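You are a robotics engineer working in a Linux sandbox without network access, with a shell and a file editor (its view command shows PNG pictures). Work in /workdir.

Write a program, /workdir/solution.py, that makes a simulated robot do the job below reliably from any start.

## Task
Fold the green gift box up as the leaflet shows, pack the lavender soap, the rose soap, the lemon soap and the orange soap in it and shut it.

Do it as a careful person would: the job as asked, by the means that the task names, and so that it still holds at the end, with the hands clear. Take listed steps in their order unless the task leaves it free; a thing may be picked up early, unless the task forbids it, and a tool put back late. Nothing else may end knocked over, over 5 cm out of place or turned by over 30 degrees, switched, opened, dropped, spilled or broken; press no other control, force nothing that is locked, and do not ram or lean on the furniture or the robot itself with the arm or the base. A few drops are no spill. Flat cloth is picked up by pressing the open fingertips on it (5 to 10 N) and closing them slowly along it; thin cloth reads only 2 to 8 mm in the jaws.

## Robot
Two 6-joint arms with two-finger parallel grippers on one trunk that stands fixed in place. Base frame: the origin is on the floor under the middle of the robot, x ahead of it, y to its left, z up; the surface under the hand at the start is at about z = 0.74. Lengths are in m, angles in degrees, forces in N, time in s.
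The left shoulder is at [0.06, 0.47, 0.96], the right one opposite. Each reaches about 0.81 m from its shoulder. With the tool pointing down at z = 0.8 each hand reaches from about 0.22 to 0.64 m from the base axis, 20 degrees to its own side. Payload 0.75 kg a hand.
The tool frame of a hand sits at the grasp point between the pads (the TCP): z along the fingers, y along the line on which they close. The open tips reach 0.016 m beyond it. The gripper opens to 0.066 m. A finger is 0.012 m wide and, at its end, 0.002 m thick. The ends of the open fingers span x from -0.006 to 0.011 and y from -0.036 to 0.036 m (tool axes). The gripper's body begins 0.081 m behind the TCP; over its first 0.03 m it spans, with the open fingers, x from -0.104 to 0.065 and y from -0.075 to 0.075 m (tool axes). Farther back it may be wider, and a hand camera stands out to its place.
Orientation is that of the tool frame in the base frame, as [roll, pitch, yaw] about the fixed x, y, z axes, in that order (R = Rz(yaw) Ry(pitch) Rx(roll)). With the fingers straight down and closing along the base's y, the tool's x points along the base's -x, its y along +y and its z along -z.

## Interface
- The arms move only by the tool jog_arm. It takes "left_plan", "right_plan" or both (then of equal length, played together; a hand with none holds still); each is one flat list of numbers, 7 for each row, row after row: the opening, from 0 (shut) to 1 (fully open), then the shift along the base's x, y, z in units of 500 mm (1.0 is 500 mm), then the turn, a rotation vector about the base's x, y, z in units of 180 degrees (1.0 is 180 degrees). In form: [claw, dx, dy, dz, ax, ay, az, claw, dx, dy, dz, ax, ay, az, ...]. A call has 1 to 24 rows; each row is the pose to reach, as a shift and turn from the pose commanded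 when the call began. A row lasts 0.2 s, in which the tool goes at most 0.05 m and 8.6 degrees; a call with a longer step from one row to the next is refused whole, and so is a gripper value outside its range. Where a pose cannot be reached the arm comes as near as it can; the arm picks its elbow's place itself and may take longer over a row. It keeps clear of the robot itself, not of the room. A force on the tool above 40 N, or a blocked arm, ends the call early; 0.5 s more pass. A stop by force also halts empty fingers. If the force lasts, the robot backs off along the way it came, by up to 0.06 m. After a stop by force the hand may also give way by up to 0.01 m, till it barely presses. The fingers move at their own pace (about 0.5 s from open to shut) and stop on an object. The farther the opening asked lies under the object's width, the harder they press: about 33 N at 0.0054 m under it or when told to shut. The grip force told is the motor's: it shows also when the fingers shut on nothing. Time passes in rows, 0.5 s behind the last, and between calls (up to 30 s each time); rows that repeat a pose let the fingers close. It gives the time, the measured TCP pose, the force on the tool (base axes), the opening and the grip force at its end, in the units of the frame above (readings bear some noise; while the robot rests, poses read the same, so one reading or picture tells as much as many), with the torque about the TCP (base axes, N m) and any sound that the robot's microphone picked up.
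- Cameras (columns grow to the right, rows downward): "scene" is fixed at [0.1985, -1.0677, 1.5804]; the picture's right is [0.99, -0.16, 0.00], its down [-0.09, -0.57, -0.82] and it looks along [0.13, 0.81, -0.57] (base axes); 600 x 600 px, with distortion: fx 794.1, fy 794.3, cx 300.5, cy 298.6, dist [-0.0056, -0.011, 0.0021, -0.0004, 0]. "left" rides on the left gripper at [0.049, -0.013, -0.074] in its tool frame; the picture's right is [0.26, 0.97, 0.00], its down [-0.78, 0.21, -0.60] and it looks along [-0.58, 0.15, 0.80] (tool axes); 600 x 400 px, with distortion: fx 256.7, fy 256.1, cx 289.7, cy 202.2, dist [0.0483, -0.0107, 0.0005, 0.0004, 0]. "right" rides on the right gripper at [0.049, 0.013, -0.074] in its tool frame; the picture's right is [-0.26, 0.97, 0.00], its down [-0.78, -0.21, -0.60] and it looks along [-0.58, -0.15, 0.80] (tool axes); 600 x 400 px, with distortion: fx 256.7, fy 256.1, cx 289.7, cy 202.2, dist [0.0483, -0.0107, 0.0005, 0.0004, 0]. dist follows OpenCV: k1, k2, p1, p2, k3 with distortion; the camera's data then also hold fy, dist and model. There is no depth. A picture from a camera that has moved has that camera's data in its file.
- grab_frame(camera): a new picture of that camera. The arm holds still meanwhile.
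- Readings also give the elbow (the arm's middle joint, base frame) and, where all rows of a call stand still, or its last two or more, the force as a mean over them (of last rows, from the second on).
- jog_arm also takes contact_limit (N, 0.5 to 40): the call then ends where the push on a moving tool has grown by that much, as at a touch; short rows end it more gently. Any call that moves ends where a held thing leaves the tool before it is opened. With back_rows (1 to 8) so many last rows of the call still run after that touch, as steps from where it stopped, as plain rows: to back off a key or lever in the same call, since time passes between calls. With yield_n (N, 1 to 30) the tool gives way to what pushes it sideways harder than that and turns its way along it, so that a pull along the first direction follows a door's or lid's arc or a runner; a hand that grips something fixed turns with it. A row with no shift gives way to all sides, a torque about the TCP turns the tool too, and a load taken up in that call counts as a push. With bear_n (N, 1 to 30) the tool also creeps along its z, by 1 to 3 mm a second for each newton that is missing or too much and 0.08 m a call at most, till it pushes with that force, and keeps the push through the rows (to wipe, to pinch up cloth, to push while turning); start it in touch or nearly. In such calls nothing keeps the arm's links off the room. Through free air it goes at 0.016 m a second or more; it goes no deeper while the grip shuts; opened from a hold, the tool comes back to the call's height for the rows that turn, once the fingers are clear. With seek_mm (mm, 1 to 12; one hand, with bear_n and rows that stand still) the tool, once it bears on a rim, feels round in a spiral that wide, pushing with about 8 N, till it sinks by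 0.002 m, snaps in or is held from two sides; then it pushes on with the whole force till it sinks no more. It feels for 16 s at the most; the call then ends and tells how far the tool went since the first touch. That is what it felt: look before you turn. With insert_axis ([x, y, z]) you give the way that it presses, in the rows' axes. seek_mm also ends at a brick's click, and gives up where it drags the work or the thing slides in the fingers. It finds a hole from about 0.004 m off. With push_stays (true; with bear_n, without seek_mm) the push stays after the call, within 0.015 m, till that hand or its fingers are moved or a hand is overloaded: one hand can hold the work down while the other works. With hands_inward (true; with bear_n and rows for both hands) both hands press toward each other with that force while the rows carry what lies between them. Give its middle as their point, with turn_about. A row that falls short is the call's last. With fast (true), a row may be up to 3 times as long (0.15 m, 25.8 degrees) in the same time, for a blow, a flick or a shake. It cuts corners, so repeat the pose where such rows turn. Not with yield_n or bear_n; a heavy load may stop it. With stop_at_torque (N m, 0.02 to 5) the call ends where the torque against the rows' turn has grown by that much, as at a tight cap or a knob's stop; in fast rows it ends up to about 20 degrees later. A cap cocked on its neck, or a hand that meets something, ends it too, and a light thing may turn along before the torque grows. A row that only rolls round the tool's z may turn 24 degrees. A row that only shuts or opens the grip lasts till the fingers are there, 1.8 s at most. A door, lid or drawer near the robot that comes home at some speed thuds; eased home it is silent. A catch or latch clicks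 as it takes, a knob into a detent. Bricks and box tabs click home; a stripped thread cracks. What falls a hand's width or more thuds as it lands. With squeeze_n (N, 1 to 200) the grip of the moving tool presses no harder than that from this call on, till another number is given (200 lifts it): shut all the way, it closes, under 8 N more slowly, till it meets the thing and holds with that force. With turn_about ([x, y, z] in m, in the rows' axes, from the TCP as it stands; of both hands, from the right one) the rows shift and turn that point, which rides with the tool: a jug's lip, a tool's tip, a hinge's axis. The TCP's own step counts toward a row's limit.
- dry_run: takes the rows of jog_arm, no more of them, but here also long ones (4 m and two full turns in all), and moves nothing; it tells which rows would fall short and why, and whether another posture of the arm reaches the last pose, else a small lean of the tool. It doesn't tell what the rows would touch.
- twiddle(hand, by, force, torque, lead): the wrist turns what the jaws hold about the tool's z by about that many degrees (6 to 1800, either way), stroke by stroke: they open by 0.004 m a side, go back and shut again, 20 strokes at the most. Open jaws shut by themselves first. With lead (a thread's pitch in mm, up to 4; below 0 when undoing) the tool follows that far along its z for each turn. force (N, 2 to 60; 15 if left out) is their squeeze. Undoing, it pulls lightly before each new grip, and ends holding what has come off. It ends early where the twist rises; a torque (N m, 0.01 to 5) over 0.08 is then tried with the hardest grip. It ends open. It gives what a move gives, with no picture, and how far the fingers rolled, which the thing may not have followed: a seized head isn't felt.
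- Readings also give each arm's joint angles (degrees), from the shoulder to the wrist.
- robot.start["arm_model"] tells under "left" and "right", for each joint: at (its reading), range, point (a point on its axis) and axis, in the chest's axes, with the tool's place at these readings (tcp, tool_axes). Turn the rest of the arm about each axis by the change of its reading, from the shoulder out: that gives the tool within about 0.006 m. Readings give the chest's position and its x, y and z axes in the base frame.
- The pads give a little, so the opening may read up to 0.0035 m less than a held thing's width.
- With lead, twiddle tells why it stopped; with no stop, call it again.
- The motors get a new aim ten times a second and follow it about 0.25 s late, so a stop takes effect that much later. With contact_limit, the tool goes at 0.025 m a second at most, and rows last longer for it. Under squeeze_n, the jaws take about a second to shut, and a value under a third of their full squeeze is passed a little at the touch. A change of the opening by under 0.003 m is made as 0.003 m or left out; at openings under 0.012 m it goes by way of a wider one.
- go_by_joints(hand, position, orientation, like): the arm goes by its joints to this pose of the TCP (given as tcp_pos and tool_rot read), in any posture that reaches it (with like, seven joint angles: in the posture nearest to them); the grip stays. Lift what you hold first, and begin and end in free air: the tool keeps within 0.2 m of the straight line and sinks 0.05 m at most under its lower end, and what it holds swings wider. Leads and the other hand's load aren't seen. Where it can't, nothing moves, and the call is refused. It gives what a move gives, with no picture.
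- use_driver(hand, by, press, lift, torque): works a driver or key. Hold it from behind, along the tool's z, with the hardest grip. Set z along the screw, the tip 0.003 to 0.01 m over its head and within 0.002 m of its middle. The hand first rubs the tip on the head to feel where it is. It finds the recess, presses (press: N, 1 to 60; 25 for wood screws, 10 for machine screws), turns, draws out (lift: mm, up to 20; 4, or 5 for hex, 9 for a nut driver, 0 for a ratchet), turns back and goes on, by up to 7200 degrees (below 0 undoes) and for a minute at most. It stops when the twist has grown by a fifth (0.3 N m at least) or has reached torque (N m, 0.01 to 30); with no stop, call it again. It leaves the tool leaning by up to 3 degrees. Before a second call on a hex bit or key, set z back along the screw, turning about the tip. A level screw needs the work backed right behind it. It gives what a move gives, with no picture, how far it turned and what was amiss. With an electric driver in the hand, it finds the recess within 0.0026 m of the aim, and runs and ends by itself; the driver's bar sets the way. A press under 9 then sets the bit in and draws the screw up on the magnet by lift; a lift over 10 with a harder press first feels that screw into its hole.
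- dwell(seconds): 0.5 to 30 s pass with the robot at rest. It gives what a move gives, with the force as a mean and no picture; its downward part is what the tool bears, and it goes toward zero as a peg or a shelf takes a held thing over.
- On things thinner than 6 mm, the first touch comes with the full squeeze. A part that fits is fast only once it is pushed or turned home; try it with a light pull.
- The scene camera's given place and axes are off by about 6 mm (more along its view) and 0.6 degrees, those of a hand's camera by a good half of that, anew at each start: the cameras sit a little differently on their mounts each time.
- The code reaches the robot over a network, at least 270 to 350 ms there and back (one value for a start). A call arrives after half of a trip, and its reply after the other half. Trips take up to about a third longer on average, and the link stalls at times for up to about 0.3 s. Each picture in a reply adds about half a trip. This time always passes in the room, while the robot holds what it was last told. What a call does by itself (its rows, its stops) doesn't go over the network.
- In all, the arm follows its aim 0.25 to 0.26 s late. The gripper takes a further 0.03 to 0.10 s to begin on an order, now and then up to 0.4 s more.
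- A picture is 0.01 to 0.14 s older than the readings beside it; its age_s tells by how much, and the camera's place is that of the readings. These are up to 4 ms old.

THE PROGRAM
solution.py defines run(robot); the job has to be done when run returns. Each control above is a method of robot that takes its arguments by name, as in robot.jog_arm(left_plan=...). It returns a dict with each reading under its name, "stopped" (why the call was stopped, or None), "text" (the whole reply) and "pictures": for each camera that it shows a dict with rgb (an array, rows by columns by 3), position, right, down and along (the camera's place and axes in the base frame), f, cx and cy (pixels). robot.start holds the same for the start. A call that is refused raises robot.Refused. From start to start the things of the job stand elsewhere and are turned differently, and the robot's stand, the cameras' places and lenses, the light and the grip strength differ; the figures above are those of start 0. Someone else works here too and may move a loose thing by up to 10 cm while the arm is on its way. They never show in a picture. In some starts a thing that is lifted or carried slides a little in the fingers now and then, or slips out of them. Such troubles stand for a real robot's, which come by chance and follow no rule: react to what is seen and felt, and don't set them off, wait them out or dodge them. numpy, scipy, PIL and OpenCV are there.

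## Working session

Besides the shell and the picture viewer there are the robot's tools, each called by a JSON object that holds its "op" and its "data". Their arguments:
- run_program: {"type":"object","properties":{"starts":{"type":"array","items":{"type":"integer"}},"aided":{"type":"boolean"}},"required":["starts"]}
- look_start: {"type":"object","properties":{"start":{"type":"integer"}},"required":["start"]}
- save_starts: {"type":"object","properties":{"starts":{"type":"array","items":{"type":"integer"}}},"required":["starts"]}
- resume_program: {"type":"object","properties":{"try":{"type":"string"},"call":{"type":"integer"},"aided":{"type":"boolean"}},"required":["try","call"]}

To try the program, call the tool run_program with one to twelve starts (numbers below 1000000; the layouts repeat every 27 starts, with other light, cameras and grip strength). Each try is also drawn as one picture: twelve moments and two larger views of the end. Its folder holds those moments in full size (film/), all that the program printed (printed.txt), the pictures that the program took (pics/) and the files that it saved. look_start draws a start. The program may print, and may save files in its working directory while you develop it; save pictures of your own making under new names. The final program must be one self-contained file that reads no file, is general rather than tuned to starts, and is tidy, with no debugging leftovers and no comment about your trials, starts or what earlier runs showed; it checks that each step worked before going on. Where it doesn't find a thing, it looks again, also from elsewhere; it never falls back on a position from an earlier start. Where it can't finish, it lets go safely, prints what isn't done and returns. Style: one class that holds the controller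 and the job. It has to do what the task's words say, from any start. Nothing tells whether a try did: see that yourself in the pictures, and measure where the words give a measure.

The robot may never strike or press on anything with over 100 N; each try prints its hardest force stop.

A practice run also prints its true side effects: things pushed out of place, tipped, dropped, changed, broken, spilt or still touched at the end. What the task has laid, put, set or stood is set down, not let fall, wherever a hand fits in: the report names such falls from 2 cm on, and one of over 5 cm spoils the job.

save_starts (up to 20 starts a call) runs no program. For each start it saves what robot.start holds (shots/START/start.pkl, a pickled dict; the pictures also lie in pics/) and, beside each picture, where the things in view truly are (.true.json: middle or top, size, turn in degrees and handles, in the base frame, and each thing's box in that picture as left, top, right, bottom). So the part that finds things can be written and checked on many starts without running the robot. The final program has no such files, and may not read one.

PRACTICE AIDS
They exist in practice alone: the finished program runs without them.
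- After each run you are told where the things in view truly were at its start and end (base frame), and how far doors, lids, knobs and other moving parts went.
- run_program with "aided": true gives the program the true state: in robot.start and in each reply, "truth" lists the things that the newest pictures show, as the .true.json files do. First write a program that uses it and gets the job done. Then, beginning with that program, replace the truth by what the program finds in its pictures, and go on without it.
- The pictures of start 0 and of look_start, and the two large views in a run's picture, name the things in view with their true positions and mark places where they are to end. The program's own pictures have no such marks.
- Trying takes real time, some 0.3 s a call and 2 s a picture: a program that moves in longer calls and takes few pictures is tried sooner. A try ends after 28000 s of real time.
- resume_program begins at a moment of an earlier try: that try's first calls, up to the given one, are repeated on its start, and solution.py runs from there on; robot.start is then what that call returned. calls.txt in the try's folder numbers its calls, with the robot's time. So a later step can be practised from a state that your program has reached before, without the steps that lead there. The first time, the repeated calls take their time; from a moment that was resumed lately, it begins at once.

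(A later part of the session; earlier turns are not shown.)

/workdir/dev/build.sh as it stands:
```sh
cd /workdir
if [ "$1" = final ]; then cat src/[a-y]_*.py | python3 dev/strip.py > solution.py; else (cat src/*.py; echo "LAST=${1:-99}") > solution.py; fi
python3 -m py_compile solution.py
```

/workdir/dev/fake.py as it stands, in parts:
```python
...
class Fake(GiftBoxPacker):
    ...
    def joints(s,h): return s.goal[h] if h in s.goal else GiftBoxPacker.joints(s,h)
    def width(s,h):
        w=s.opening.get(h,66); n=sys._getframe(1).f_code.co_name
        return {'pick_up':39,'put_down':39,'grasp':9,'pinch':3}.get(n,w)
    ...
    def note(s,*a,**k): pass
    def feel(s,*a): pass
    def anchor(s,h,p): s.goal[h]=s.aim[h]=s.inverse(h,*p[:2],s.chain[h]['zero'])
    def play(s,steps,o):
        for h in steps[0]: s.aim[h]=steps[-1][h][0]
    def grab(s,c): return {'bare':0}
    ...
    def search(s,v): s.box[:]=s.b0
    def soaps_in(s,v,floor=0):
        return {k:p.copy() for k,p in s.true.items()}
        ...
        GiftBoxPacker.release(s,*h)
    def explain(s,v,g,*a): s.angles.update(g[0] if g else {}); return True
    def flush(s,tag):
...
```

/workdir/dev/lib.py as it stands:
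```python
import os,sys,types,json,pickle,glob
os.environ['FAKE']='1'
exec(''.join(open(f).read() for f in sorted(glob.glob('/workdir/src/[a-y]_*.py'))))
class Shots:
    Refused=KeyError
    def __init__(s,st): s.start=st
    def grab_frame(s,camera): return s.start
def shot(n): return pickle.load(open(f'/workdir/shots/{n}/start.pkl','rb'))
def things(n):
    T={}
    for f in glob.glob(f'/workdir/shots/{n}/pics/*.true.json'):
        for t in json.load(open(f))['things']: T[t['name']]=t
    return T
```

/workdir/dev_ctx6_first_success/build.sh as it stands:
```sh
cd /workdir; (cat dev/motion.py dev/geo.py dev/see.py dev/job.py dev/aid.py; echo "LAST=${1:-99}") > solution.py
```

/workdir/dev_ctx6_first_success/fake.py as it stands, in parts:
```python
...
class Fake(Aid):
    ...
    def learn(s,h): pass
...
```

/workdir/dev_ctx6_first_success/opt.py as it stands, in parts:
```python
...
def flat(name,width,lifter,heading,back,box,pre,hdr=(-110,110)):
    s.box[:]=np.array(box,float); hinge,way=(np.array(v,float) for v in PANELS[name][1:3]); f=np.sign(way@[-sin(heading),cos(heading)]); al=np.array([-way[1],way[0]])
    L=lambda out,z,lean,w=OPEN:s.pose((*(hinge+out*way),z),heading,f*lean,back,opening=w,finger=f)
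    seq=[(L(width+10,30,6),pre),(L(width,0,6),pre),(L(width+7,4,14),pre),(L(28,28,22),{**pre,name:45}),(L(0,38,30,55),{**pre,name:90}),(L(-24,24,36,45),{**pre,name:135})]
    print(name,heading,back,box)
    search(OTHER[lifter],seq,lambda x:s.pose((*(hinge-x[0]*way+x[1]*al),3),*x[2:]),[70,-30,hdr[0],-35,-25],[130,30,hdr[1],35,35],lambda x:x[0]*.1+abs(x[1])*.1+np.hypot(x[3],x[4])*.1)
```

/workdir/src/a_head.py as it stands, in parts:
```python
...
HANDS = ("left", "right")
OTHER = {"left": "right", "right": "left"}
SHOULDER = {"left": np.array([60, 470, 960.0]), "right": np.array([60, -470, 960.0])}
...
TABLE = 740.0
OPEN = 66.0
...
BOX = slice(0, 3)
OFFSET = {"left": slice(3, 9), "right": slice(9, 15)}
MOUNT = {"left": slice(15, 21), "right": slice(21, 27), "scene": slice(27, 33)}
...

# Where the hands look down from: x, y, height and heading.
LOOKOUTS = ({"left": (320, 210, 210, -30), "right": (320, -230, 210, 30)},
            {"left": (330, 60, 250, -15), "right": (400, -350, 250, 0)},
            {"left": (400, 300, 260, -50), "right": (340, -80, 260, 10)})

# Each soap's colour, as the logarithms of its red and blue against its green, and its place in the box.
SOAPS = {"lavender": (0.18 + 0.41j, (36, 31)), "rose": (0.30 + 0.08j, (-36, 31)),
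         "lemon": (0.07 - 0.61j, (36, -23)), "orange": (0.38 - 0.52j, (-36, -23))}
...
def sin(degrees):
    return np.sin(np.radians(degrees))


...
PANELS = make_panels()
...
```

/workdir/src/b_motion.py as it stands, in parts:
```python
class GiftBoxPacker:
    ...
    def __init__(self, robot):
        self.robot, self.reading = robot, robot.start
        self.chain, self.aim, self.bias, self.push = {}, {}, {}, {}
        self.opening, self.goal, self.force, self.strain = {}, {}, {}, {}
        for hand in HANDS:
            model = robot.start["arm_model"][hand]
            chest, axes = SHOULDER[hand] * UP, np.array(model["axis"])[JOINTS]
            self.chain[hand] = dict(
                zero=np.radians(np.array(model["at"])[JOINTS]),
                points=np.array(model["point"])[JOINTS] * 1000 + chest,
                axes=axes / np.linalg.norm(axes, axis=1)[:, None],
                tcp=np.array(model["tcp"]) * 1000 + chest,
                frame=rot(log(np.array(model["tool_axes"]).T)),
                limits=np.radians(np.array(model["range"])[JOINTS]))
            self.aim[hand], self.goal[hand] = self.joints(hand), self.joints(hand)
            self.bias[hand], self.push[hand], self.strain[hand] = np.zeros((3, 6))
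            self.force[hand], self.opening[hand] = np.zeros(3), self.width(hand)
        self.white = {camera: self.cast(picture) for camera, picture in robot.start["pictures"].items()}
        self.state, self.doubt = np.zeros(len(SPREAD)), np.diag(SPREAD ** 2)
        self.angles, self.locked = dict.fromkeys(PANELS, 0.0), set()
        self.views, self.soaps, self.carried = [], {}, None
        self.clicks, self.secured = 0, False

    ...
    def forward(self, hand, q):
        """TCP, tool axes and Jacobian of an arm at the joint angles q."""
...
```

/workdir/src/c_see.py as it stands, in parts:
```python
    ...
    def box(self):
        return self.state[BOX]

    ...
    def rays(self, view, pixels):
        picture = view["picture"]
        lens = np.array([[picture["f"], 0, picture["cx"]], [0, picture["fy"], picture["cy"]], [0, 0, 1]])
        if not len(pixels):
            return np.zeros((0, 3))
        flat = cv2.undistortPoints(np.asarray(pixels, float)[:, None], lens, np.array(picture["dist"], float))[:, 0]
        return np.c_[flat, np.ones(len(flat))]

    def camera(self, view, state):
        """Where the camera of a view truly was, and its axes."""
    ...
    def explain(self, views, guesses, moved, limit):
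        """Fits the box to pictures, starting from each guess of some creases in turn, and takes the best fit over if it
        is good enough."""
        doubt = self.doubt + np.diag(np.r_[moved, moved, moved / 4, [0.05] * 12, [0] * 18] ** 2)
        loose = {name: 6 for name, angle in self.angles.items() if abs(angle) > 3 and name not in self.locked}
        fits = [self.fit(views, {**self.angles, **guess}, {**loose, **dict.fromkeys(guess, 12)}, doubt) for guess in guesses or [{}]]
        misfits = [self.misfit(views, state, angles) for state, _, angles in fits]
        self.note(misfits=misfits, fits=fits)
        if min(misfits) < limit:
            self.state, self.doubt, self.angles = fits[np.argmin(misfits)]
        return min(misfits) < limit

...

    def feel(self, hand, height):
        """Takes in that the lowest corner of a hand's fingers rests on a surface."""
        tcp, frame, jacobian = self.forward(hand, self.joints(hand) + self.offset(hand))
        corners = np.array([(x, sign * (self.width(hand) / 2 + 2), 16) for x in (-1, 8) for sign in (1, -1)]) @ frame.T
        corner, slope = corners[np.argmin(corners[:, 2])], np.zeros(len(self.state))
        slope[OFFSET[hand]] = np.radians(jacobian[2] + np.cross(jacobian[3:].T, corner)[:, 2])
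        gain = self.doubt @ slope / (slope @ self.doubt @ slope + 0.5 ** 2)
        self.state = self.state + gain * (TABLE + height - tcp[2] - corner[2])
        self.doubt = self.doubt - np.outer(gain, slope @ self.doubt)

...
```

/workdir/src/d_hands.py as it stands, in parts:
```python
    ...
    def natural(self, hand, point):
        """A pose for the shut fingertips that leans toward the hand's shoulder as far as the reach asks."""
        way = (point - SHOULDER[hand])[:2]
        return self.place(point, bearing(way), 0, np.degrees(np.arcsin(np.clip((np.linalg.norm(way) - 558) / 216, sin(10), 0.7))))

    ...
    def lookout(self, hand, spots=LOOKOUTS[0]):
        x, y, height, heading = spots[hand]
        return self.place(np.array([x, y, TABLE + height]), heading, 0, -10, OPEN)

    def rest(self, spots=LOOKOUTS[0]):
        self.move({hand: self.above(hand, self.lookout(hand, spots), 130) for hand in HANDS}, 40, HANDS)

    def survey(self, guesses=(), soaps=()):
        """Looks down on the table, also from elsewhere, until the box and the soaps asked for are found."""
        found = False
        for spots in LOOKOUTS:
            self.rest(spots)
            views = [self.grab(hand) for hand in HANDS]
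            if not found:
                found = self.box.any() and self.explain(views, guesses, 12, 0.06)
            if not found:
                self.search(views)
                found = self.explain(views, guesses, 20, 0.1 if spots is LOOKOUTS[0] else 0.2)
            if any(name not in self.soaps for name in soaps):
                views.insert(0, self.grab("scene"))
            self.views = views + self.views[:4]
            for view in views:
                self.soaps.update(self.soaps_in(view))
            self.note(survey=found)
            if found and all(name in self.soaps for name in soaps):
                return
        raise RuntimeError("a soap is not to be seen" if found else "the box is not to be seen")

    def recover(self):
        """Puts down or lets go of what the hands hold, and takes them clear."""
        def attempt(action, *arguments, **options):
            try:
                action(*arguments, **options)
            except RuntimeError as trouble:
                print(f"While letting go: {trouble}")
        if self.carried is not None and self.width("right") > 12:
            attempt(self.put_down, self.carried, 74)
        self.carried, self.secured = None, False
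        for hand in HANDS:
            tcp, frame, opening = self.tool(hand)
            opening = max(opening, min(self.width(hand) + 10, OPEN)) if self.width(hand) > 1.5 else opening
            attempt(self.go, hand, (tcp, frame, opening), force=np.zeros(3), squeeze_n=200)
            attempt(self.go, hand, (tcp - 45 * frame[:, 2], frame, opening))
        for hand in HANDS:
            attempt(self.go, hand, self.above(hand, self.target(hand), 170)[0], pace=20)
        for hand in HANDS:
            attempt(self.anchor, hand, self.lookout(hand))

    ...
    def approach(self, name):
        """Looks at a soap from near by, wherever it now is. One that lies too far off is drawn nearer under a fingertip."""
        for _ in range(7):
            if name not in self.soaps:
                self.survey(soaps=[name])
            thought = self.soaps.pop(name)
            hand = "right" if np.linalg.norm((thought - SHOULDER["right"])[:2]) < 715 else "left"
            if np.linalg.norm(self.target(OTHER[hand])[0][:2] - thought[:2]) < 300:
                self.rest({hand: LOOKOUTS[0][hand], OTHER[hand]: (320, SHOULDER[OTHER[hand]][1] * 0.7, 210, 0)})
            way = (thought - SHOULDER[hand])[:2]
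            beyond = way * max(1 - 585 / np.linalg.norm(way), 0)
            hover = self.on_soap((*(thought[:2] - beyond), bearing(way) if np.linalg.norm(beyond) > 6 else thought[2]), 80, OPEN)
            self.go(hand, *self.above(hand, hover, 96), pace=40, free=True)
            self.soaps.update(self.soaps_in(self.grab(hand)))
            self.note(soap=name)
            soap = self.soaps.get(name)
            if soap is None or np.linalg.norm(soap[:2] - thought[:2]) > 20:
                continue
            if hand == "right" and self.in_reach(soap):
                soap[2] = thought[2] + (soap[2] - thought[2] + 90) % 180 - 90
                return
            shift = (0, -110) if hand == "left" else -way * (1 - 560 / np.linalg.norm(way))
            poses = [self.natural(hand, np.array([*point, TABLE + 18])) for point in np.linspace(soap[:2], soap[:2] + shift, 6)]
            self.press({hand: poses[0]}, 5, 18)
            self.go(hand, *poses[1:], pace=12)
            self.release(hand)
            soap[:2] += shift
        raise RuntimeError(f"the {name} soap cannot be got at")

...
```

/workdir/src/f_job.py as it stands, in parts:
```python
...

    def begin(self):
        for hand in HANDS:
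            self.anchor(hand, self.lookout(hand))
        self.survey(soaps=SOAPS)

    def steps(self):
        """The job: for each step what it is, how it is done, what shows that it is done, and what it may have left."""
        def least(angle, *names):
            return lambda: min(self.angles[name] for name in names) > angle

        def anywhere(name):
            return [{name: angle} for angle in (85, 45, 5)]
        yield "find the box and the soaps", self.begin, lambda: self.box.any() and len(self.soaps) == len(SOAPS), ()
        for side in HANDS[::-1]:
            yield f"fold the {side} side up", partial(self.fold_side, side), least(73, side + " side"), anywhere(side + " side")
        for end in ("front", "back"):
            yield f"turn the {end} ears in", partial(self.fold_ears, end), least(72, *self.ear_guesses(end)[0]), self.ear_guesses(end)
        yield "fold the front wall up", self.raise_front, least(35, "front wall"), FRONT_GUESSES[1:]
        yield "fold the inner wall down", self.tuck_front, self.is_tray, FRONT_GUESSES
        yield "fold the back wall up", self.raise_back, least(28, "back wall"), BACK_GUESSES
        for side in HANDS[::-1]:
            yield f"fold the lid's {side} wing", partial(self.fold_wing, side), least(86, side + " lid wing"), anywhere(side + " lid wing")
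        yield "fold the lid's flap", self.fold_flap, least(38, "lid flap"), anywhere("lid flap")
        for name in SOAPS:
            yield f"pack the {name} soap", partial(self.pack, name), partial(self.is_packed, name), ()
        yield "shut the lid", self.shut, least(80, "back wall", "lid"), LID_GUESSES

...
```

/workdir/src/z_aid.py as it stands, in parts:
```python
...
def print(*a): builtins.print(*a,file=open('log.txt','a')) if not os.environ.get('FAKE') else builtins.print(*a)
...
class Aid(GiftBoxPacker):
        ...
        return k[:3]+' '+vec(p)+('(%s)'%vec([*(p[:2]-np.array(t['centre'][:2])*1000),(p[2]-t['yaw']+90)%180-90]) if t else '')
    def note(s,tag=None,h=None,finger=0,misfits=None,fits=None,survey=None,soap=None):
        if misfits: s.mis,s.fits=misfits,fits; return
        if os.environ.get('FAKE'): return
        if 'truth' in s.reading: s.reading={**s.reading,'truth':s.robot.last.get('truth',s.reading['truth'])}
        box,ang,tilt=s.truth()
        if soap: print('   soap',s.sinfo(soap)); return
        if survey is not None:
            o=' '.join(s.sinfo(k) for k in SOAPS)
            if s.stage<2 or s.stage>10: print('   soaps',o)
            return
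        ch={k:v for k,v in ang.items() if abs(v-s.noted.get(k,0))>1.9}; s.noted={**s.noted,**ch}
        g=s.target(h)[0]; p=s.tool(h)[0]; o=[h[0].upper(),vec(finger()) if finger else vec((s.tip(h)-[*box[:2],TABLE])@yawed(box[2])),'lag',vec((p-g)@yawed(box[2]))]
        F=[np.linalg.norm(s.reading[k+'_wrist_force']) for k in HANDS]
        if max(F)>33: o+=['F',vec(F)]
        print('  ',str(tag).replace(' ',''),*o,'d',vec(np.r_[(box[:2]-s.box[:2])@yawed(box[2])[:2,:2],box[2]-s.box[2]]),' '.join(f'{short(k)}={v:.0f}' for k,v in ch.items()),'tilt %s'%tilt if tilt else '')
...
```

```bash
cd /workdir; python3 - <<'E'
import re
def sub(f,a,b):
    t=open(f).read(); assert t.count(a)==1,(f,a,t.count(a)); open(f,'w').write(t.replace(a,b))
sub('src/a_head.py','''# Where the hands look down from: x, y, height and heading.
LOOKOUTS = ({"left": (320, 210, 210, -30), "right": (320, -230, 210, 30)},
            {"left": (330, 60, 250, -15), "right": (400, -350, 250, 0)},
            {"left": (400, 300, 260, -50), "right": (340, -80, 260, 10)})
''','''# Where the hands look down from: x, y, height, heading and lean. The low places serve while the blank lies flat.
LOOKOUTS = ({"left": (320, 240, 240, -60, -5), "right": (330, -170, 240, 60, 0)},
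            {"left": (330, 60, 250, -15, -10), "right": (400, -350, 250, 0, -10)},
            {"left": (400, 300, 260, -50, -10), "right": (340, -80, 260, 10, -10)})
LOW_LOOKOUTS = ({"left": (380, 330, 130, -85, 25), "right": (380, -20, 130, 85, 5)},
                {"left": (380, 80, 130, 55, 5), "right": (330, -220, 130, 40, 25)},
                {"left": (320, 320, 200, 85, -15), "right": (320, 50, 130, -80, -15)})
''')
sub('src/a_head.py','''OFFSET = {"left": slice(3, 9), "right": slice(9, 15)}''','''OFFSET = {"left": slice(3, 9), "right": slice(9, 15), "scene": slice(0, 0)}''')
sub('src/a_head.py','''self.clicks, self.secured = 0, False''','''self.clicks, self.calibrated, self.secured = 0, False, False''')
t=open('src/c_see.py').read()
a=t.index('    def feel(self'); b=t.index('    def soaps_in(')
t=t[:a]+'''    def learn(self, miss, noise):
        """Corrects the state by a measurement, given as what any state misses it by. Wild ones are left out."""
        error = miss(self.state)
        slopes = np.array([error - miss(self.state + 0.02 * unit) for unit in np.eye(len(self.state))]).T / 0.02
        trust = np.linalg.inv(slopes @ self.doubt @ slopes.T + noise ** 2 * np.eye(len(error)))
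        self.note(learnt=(error, trust))
        if error @ trust @ error < 25:
            gain = self.doubt @ slopes.T @ trust
            self.state, self.doubt = self.state + gain @ error, self.doubt - gain @ slopes @ self.doubt

    def feel(self, hand, height):
        """Takes in that the lowest corner of a hand's fingers rests on a surface."""
        corners = np.array([(x, sign * (self.width(hand) / 2 + 2), 16) for x in (-1, 8) for sign in (1, -1)])

        def miss(state):
            tcp, frame, _ = self.forward(hand, self.joints(hand) + np.radians(state[OFFSET[hand]]))
            return np.array([TABLE + height - tcp[2] - (corners @ frame[2]).min()])
        self.learn(miss, 1)

    def sight_fingers(self, hand, views):
        """Takes in where a hand's camera sees the corners of its open fingertips."""
        view = next(view for view in views if view["camera"] == hand)
        light = np.max([other["picture"]["rgb"].max(2) for other in views if other["camera"] == hand], 0)
        light, picture = cv2.GaussianBlur(light.astype(np.float32), (0, 0), 0.8), view["picture"]
        for sign in (1, -1):
            def ray(state):
                tcp, frame, _ = self.forward(hand, view["joints"] + np.radians(state[OFFSET[hand]]))
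                place, axes = self.camera(view, state)
                point = (tcp + frame @ [8.3, sign * 33.7, 16] - place) @ axes
                return point[:2] / point[2]
            x, y = (ray(self.state) * picture["f"] + [picture["cx"] - 35, picture["cy"] - 35]).astype(int)
            patch = light[y:y + 70, x:x + 70]
            dark = np.argwhere(ndimage.binary_opening(patch < 1.3 * np.percentile(patch, 12) + 25))[:, ::-1] + [x, y]
            ahead = dark @ [-sign * (1 if (sign < 0) == (hand == "left") else 0.3), -1]
            seen = self.rays(view, [dark[np.argsort(-ahead)[:3]].mean(0)])[0, :2]
            self.learn(lambda state: (seen - ray(state)) * picture["f"], 1.5)

'''+t[b:]
open('src/c_see.py','w').write(t)
sub('src/c_see.py','''        if min(misfits) < limit:
            self.state, self.doubt, self.angles = fits[np.argmin(misfits)]
''','''        changes = [sum(abs(angles[name] - self.angles[name]) for name in PANELS) for *_, angles in fits]
        if min(misfits) < limit:
            self.state, self.doubt, self.angles = fits[np.argmin(np.array(misfits) + 3e-5 * np.array(changes))]
''')
sub('src/d_hands.py','''        x, y, height, heading = spots[hand]
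        return self.place(np.array([x, y, TABLE + height]), heading, 0, -10, OPEN)''','''        x, y, height, heading, back = spots[hand]
        return self.place(np.array([x, y, TABLE + height]), heading, 0, back, OPEN)''')
sub('src/d_hands.py','''(320, SHOULDER[OTHER[hand]][1] * 0.7, 210, 0)''','''(320, SHOULDER[OTHER[hand]][1] * 0.7, 210, 0, -10)''')
sub('src/d_hands.py','''            hand = "right" if np.linalg.norm((thought - SHOULDER["right"])[:2]) < 715 else "left"
''','''            hand = "right" if np.linalg.norm((thought - SHOULDER["right"])[:2]) < 690 or thought[1] < 15 else "left"
''')
sub('src/d_hands.py','''            shift = (0, -110) if hand == "left" else''','''            shift = (min(soap[0], 510), -25) - soap[:2] if hand == "left" else''')
sub('src/d_hands.py','sin(10), 0.7)','sin(10), 0.8)')
sub('src/f_job.py','''        for hand in HANDS:
            self.anchor(hand, self.lookout(hand))
        self.survey(soaps=SOAPS)
''','''        """Looks at the blank from all round, which finds it and the errors of the joints and cameras."""
        for hand in HANDS:
            self.anchor(hand, self.lookout(hand))
        views = []
        for spots in LOW_LOOKOUTS + LOOKOUTS[::-1]:
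            self.rest(spots)
            views += [self.grab(hand) for hand in HANDS]
        views.append(self.grab("scene"))
        for hand in HANDS:
            self.sight_fingers(hand, views)
        self.search(views[-7:])
        self.calibrated = self.explain(views, (), 30, 0.08)
        self.views = views
        for view in views[-1:] + views[-7:-1]:
            self.soaps.update(self.soaps_in(view))
        self.survey(soaps=SOAPS)
''')
sub('src/f_job.py','lambda: self.box.any() and len','lambda: self.calibrated and len')
sub('src/d_hands.py','self.views = views + self.views[:4]','self.views = views + self.views[:10]')
sub('src/z_aid.py','survey=None,soap=None):\n','''survey=None,soap=None,learnt=None):
        if learnt:
            e,t=learnt
            if e@t@e>9: print('   learn',np.round(e,1).tolist(),'chi %.0f'%(e@t@e))
            return
''')
sub('dev/fake.py',"    def feel(s,*a): pass\n","    def feel(s,*a): pass\n    def sight_fingers(s,*a): pass\n")
sub('dev/fake.py',"s.angles.update(g[0] if g else {}); return True","s.angles.update(g[0] if g else {}); return True")
E
cat > dev/x.py <<'E'
exec(open('dev/lib.py').read()); np.set_printoptions(precision=1,suppress=True,linewidth=200)
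class S(GiftBoxPacker):
    def note(s,learnt=None,**k):
        if learnt: s.c.append(round(learnt[0]@learnt[1]@learnt[0]))
M=[]
for n in range(27):
    s=S(Shots(shot(n))); s.c=[]; V=[s.grab(h) for h in HANDS]
    for h in HANDS: s.sight_fingers(h,V); M.append(s.state[MOUNT[h]])
    if max(s.c)>8: print(n,s.c)
print(np.mean(M,0),np.std(M,0),np.sqrt(np.diag(s.doubt))[15:21])
E
python3 dev/x.py; python3 dev/fake.py park | cut -c1-120; python3 dev/fake.py 0 | head -8
```

```text
Traceback (most recent call last):
  File "<stdin>", line 17, in <module>
  File "<stdin>", line 3, in sub
AssertionError: ('src/a_head.py', 'self.clicks, self.secured = 0, False', 0)
Traceback (most recent call last):
  File "/workdir/dev/x.py", line 8, in <module>
    for h in HANDS: s.sight_fingers(h,V); M.append(s.state[MOUNT[h]])
                    ^^^^^^^^^^^^^^^
AttributeError: 'S' object has no attribute 'sight_fingers'
Traceback (most recent call last):
  File "/workdir/dev/fake.py", line 56, in <module>
    try: s.begin(); s.bring((355,30,8),(10,12,4))
         ~~~~~~~^^
  File "<string>", line 1154, in begin
  File "<string>", line 590, in lookout
ValueError: too many values to unpack (expected 4)
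Traceback (most recent call last):
  File "/workdir/dev/fake.py", line 62, in <module>
    s.check=s.stage>=first; f()
                            ~^^
  File "<string>", line 1154, in begin
  File "<string>", line 590, in lookout
ValueError: too many values to unpack (expected 4)
```

```bash
cd /workdir; cat > dev/ed.py <<'E'
import glob
def sub(a,b,f=None):
    F=[g for g in ([f] if f else sorted(glob.glob('/workdir/src/*.py'))) if a in open(g).read()]
    n=sum(open(g).read().count(a) for g in F)
    if n!=1: print('!! %d matches:'%n,a[:90]); return
    t=open(F[0]).read(); open(F[0],'w').write(t.replace(a,b))
def method(name,new):
    """replace a whole method (up to the next def or section comment)"""
    import re
    for g in sorted(glob.glob('/workdir/src/[a-y]*.py')):
        t=open(g).read(); m=re.search(r'^    def %s\(self.*?(?=^    def |^    # ---|^    @|^def |\Z)'%name,t,re.S|re.M)
        if m:
            old=m.group(0); tail=old[len(old.rstrip('\n')):]
            open(g,'w').write(t[:m.start()]+(new.strip('\n')+tail if new else '')+t[m.end():]); return
    print('!! no method',name)
E
python3 - <<'E'
exec(open('dev/ed.py').read())
sub('''self.clicks, self.secured = 0, False''','''self.clicks, self.calibrated, self.secured = 0, False, False''')
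method('feel','''
    def learn(self, miss, noise):
        """Corrects the state by a measurement, given as what any state misses it by. Wild ones are left out."""
        error = miss(self.state)
        slopes = np.array([error - miss(self.state + 0.02 * unit) for unit in np.eye(len(self.state))]).T / 0.02
        trust = np.linalg.inv(slopes @ self.doubt @ slopes.T + noise ** 2 * np.eye(len(error)))
        self.note(learnt=(error, trust))
        if error @ trust @ error < 25:
            gain = self.doubt @ slopes.T @ trust
            self.state, self.doubt = self.state + gain @ error, self.doubt - gain @ slopes @ self.doubt

    def feel(self, hand, height):
        """Takes in that the lowest corner of a hand's fingers rests on a surface."""
        corners = np.array([(x, sign * (self.width(hand) / 2 + 2), 16) for x in (-1, 8) for sign in (1, -1)])

        def miss(state):
            tcp, frame, _ = self.forward(hand, self.joints(hand) + np.radians(state[OFFSET[hand]]))
            return np.array([TABLE + height - tcp[2] - (corners @ frame[2]).min()])
        self.learn(miss, 1)

    def sight_fingers(self, hand, views):
        """Takes in where a hand's camera sees the corners of its open fingertips."""
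        view = next(view for view in views if view["camera"] == hand)
        light = np.max([other["picture"]["rgb"].max(2) for other in views if other["camera"] == hand], 0)
        light, picture = cv2.GaussianBlur(light.astype(np.float32), (0, 0), 0.8), view["picture"]
        for sign in (1, -1):
            def ray(state):
                tcp, frame, _ = self.forward(hand, view["joints"] + np.radians(state[OFFSET[hand]]))
                place, axes = self.camera(view, state)
                point = (tcp + frame @ [8.3, sign * 33.7, 16] - place) @ axes
                return point[:2] / point[2]
            x, y = (ray(self.state) * picture["f"] + [picture["cx"] - 35, picture["cy"] - 35]).astype(int)
            patch = light[y:y + 70, x:x + 70]
            dark = np.argwhere(ndimage.binary_opening(patch < 1.3 * np.percentile(patch, 12) + 25))[:, ::-1] + [x, y]
            ahead = dark @ [-sign * (1 if (sign < 0) == (hand == "left") else 0.3), -1]
            seen = self.rays(view, [dark[np.argsort(-ahead)[:3]].mean(0)])[0, :2]
            self.learn(lambda state: (seen - ray(state)) * picture["f"], 1.5)
''')
sub('''        if min(misfits) < limit:
            self.state, self.doubt, self.angles = fits[np.argmin(misfits)]
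''','''        changes = [sum(abs(angles[name] - self.angles[name]) for name in PANELS) for *_, angles in fits]
        if min(misfits) < limit:
            self.state, self.doubt, self.angles = fits[np.argmin(np.array(misfits) + 3e-5 * np.array(changes))]
''')
sub('''        x, y, height, heading = spots[hand]
        return self.place(np.array([x, y, TABLE + height]), heading, 0, -10, OPEN)''','''        x, y, height, heading, back = spots[hand]
        return self.place(np.array([x, y, TABLE + height]), heading, 0, back, OPEN)''')
sub('''(320, SHOULDER[OTHER[hand]][1] * 0.7, 210, 0)''','''(320, SHOULDER[OTHER[hand]][1] * 0.7, 210, 0, -10)''')
sub('''            hand = "right" if np.linalg.norm((thought - SHOULDER["right"])[:2]) < 715 else "left"
''','''            hand = "right" if np.linalg.norm((thought - SHOULDER["right"])[:2]) < 690 or thought[1] < 15 else "left"
''')
sub('''            shift = (0, -110) if hand == "left" else''','''            shift = (min(soap[0], 510), -25) - soap[:2] if hand == "left" else''')
sub('sin(10), 0.7)','sin(10), 0.8)')
method('begin','''
    def begin(self):
        """Looks at the blank from all round, which finds it and the errors of the joints and cameras."""
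        for hand in HANDS:
            self.anchor(hand, self.lookout(hand))
        views = []
        for spots in LOW_LOOKOUTS + LOOKOUTS[::-1]:
            self.rest(spots)
            views += [self.grab(hand) for hand in HANDS]
        views.append(self.grab("scene"))
        for hand in HANDS:
            self.sight_fingers(hand, views)
        self.search(views[-7:])
        self.calibrated = self.explain(views, (), 30, 0.08)
        self.views = views
        for view in views[-1:] + views[-7:-1]:
            self.soaps.update(self.soaps_in(view))
        self.survey(soaps=SOAPS)
''')
sub('lambda: self.box.any() and len','lambda: self.calibrated and len')
sub('self.views = views + self.views[:4]','self.views = views + self.views[:10]')
sub('survey=None,soap=None):\n','''survey=None,soap=None,learnt=None):
        if learnt:
            e,t=learnt
            if e@t@e>9: print('   learn',np.round(e,1).tolist(),'chi %.0f'%(e@t@e))
            return
''')
sub("    def feel(s,*a): pass\n","    def feel(s,*a): pass\n    def sight_fingers(s,*a): pass\n",'dev/fake.py')
E
python3 dev/x.py; python3 dev/fake.py park | cut -c1-120; python3 dev/fake.py 0 | head -8
```

```text
4 [1, 9, 3, 1]
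6 [0, 80, 0, 0]
7 [29, 20, 1, 2]
8 [0, 151, 2, 1]
10 [1, 303, 2, 3]
13 [53, 20, 5, 2]
17 [1, 240, 0, 1]
19 [2, 153, 0, 0]
21 [0, 100, 0, 0]
25 [2, 279, 4, 0]
[ 0.   0.5  0.4 -0.  -0.   0. ] [2.4 2.3 2.8 0.1 0.1 0. ] [0.7 0.7 1.  0.3 0.3 0.3]
0 la>300 or>380 ro>460 le>540
1 ro>300 la>380 dragr or>460 le>540
2 la>300 or>380 ro>460 dragr le>540
3 ro>300 le>520 la>600
4 la>300 le>380 dragr ro>560
5 ro>300 la>380 dragr or>460 dragr le>540
6 ro>300 le>510 la>590
7 le>520 ro>600
8 la>300 le>380 ro>460 dragr or>540
9 or>300 ro>380 le>460 la>540
10 le>300 la>380 ro>460 or>540
11 or>400 la>480 le>560
12 dragr le>300 or>380 ro>460 la>540
13 la>300 le>380 ro>460 dragr or>540
14 or>300 ro>380 le>460 dragr la>540
15 or>300 la>380 ro>460 dragr le>540
16 la>300 le>380 or>460 ro>540
17 ro>300 la>380 le>460 dragr or>540
18 la>300 or>380 dragr le>460 ro>540
19 or>300 ro>380 dragr le>460 dragl dragr la>540
20 or>300 ro>380 dragr la>460 le>540
21 or>300 le>380 ro>460 la>540
22 la>300 le>380 or>460 ro>540
23 or>380 le>460 la>540
24 ro>300 le>380 la>580
25 le>300 or>380 dragr la>460 ro>540
26 ro>300 or>380 dragr la>460 le>540
== find the box and the soaps
    {}
== fold the right side up
    {'hh': (22, 'survey', 628), 'rlim': (14, 1, 'pick_up', 779), 'llim': (9, 1, 'fold_side', 893)}
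== fold the left side up
    {'hh': (21, 'fold_side', 900), 'llim': (10, 1, 'draw', 688)}
== turn the front ears in
    {'rlim': (14, 1, 'fold_ears', 918)}
```

```bash
cd /workdir; python3 - <<'E'
exec(open('dev/ed.py').read())
sub('patch < 1.3 * np.percentile(patch, 12) + 25','patch < 1.3 * np.percentile(patch, 10) + 12')
E
python3 dev/x.py; sh dev/build.sh 3; sed -n 626,629p solution.py; python3 dev/fake.py 3 | cut -c1-250
```

```text
4 [2, 11, 3, 1]
10 [1, 50, 2, 3]
21 [0, 72, 0, 0]
[ 0.2 -0.1  0.7  0.  -0.   0. ] [2.  1.8 2.9 0.1 0.1 0.1] [0.7 0.7 1.1 0.3 0.3 0.3]
        found = False
        for spots in LOOKOUTS:
            self.rest(spots)
            views = [self.grab(hand) for hand in HANDS]
== turn the front ears in
    {'rlim': (14, 1, 'fold_ears', 918)}
== turn the back ears in
    {}
== fold the front wall up
    {}
== fold the inner wall down
    {'hh': (17, 'work', 974), 'rbody': (0, 'work', 974)}
== fold the back wall up
    {}
== fold the lid's right wing
    {}
== fold the lid's left wing
    {}
== fold the lid's flap
    {}
== pack the lavender soap
    {'rbody': (12, 'put_down', 791), 'rlim': (9, 1, 'put_down', 792)}
== pack the rose soap
    {'rlim': (14, 1, 'pick_up', 778)}
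== pack the lemon soap
    {}
== pack the orange soap
    {}
== shut the lid
    {'lbody': (0, 'shut', 1157)}
[(200, np.float64(0.0)), (250, np.float64(-132.0)), (300, np.float64(-131.0)), (350, np.float64(-206.0)), (400, np.float64(-273.0)), (450, np.float64(-100.0)), (500, np.float64(0.0)), (550, np.float64(0.0))]
```

```bash
cd /workdir; sh dev/build.sh 99
```

```text
(no output)
```

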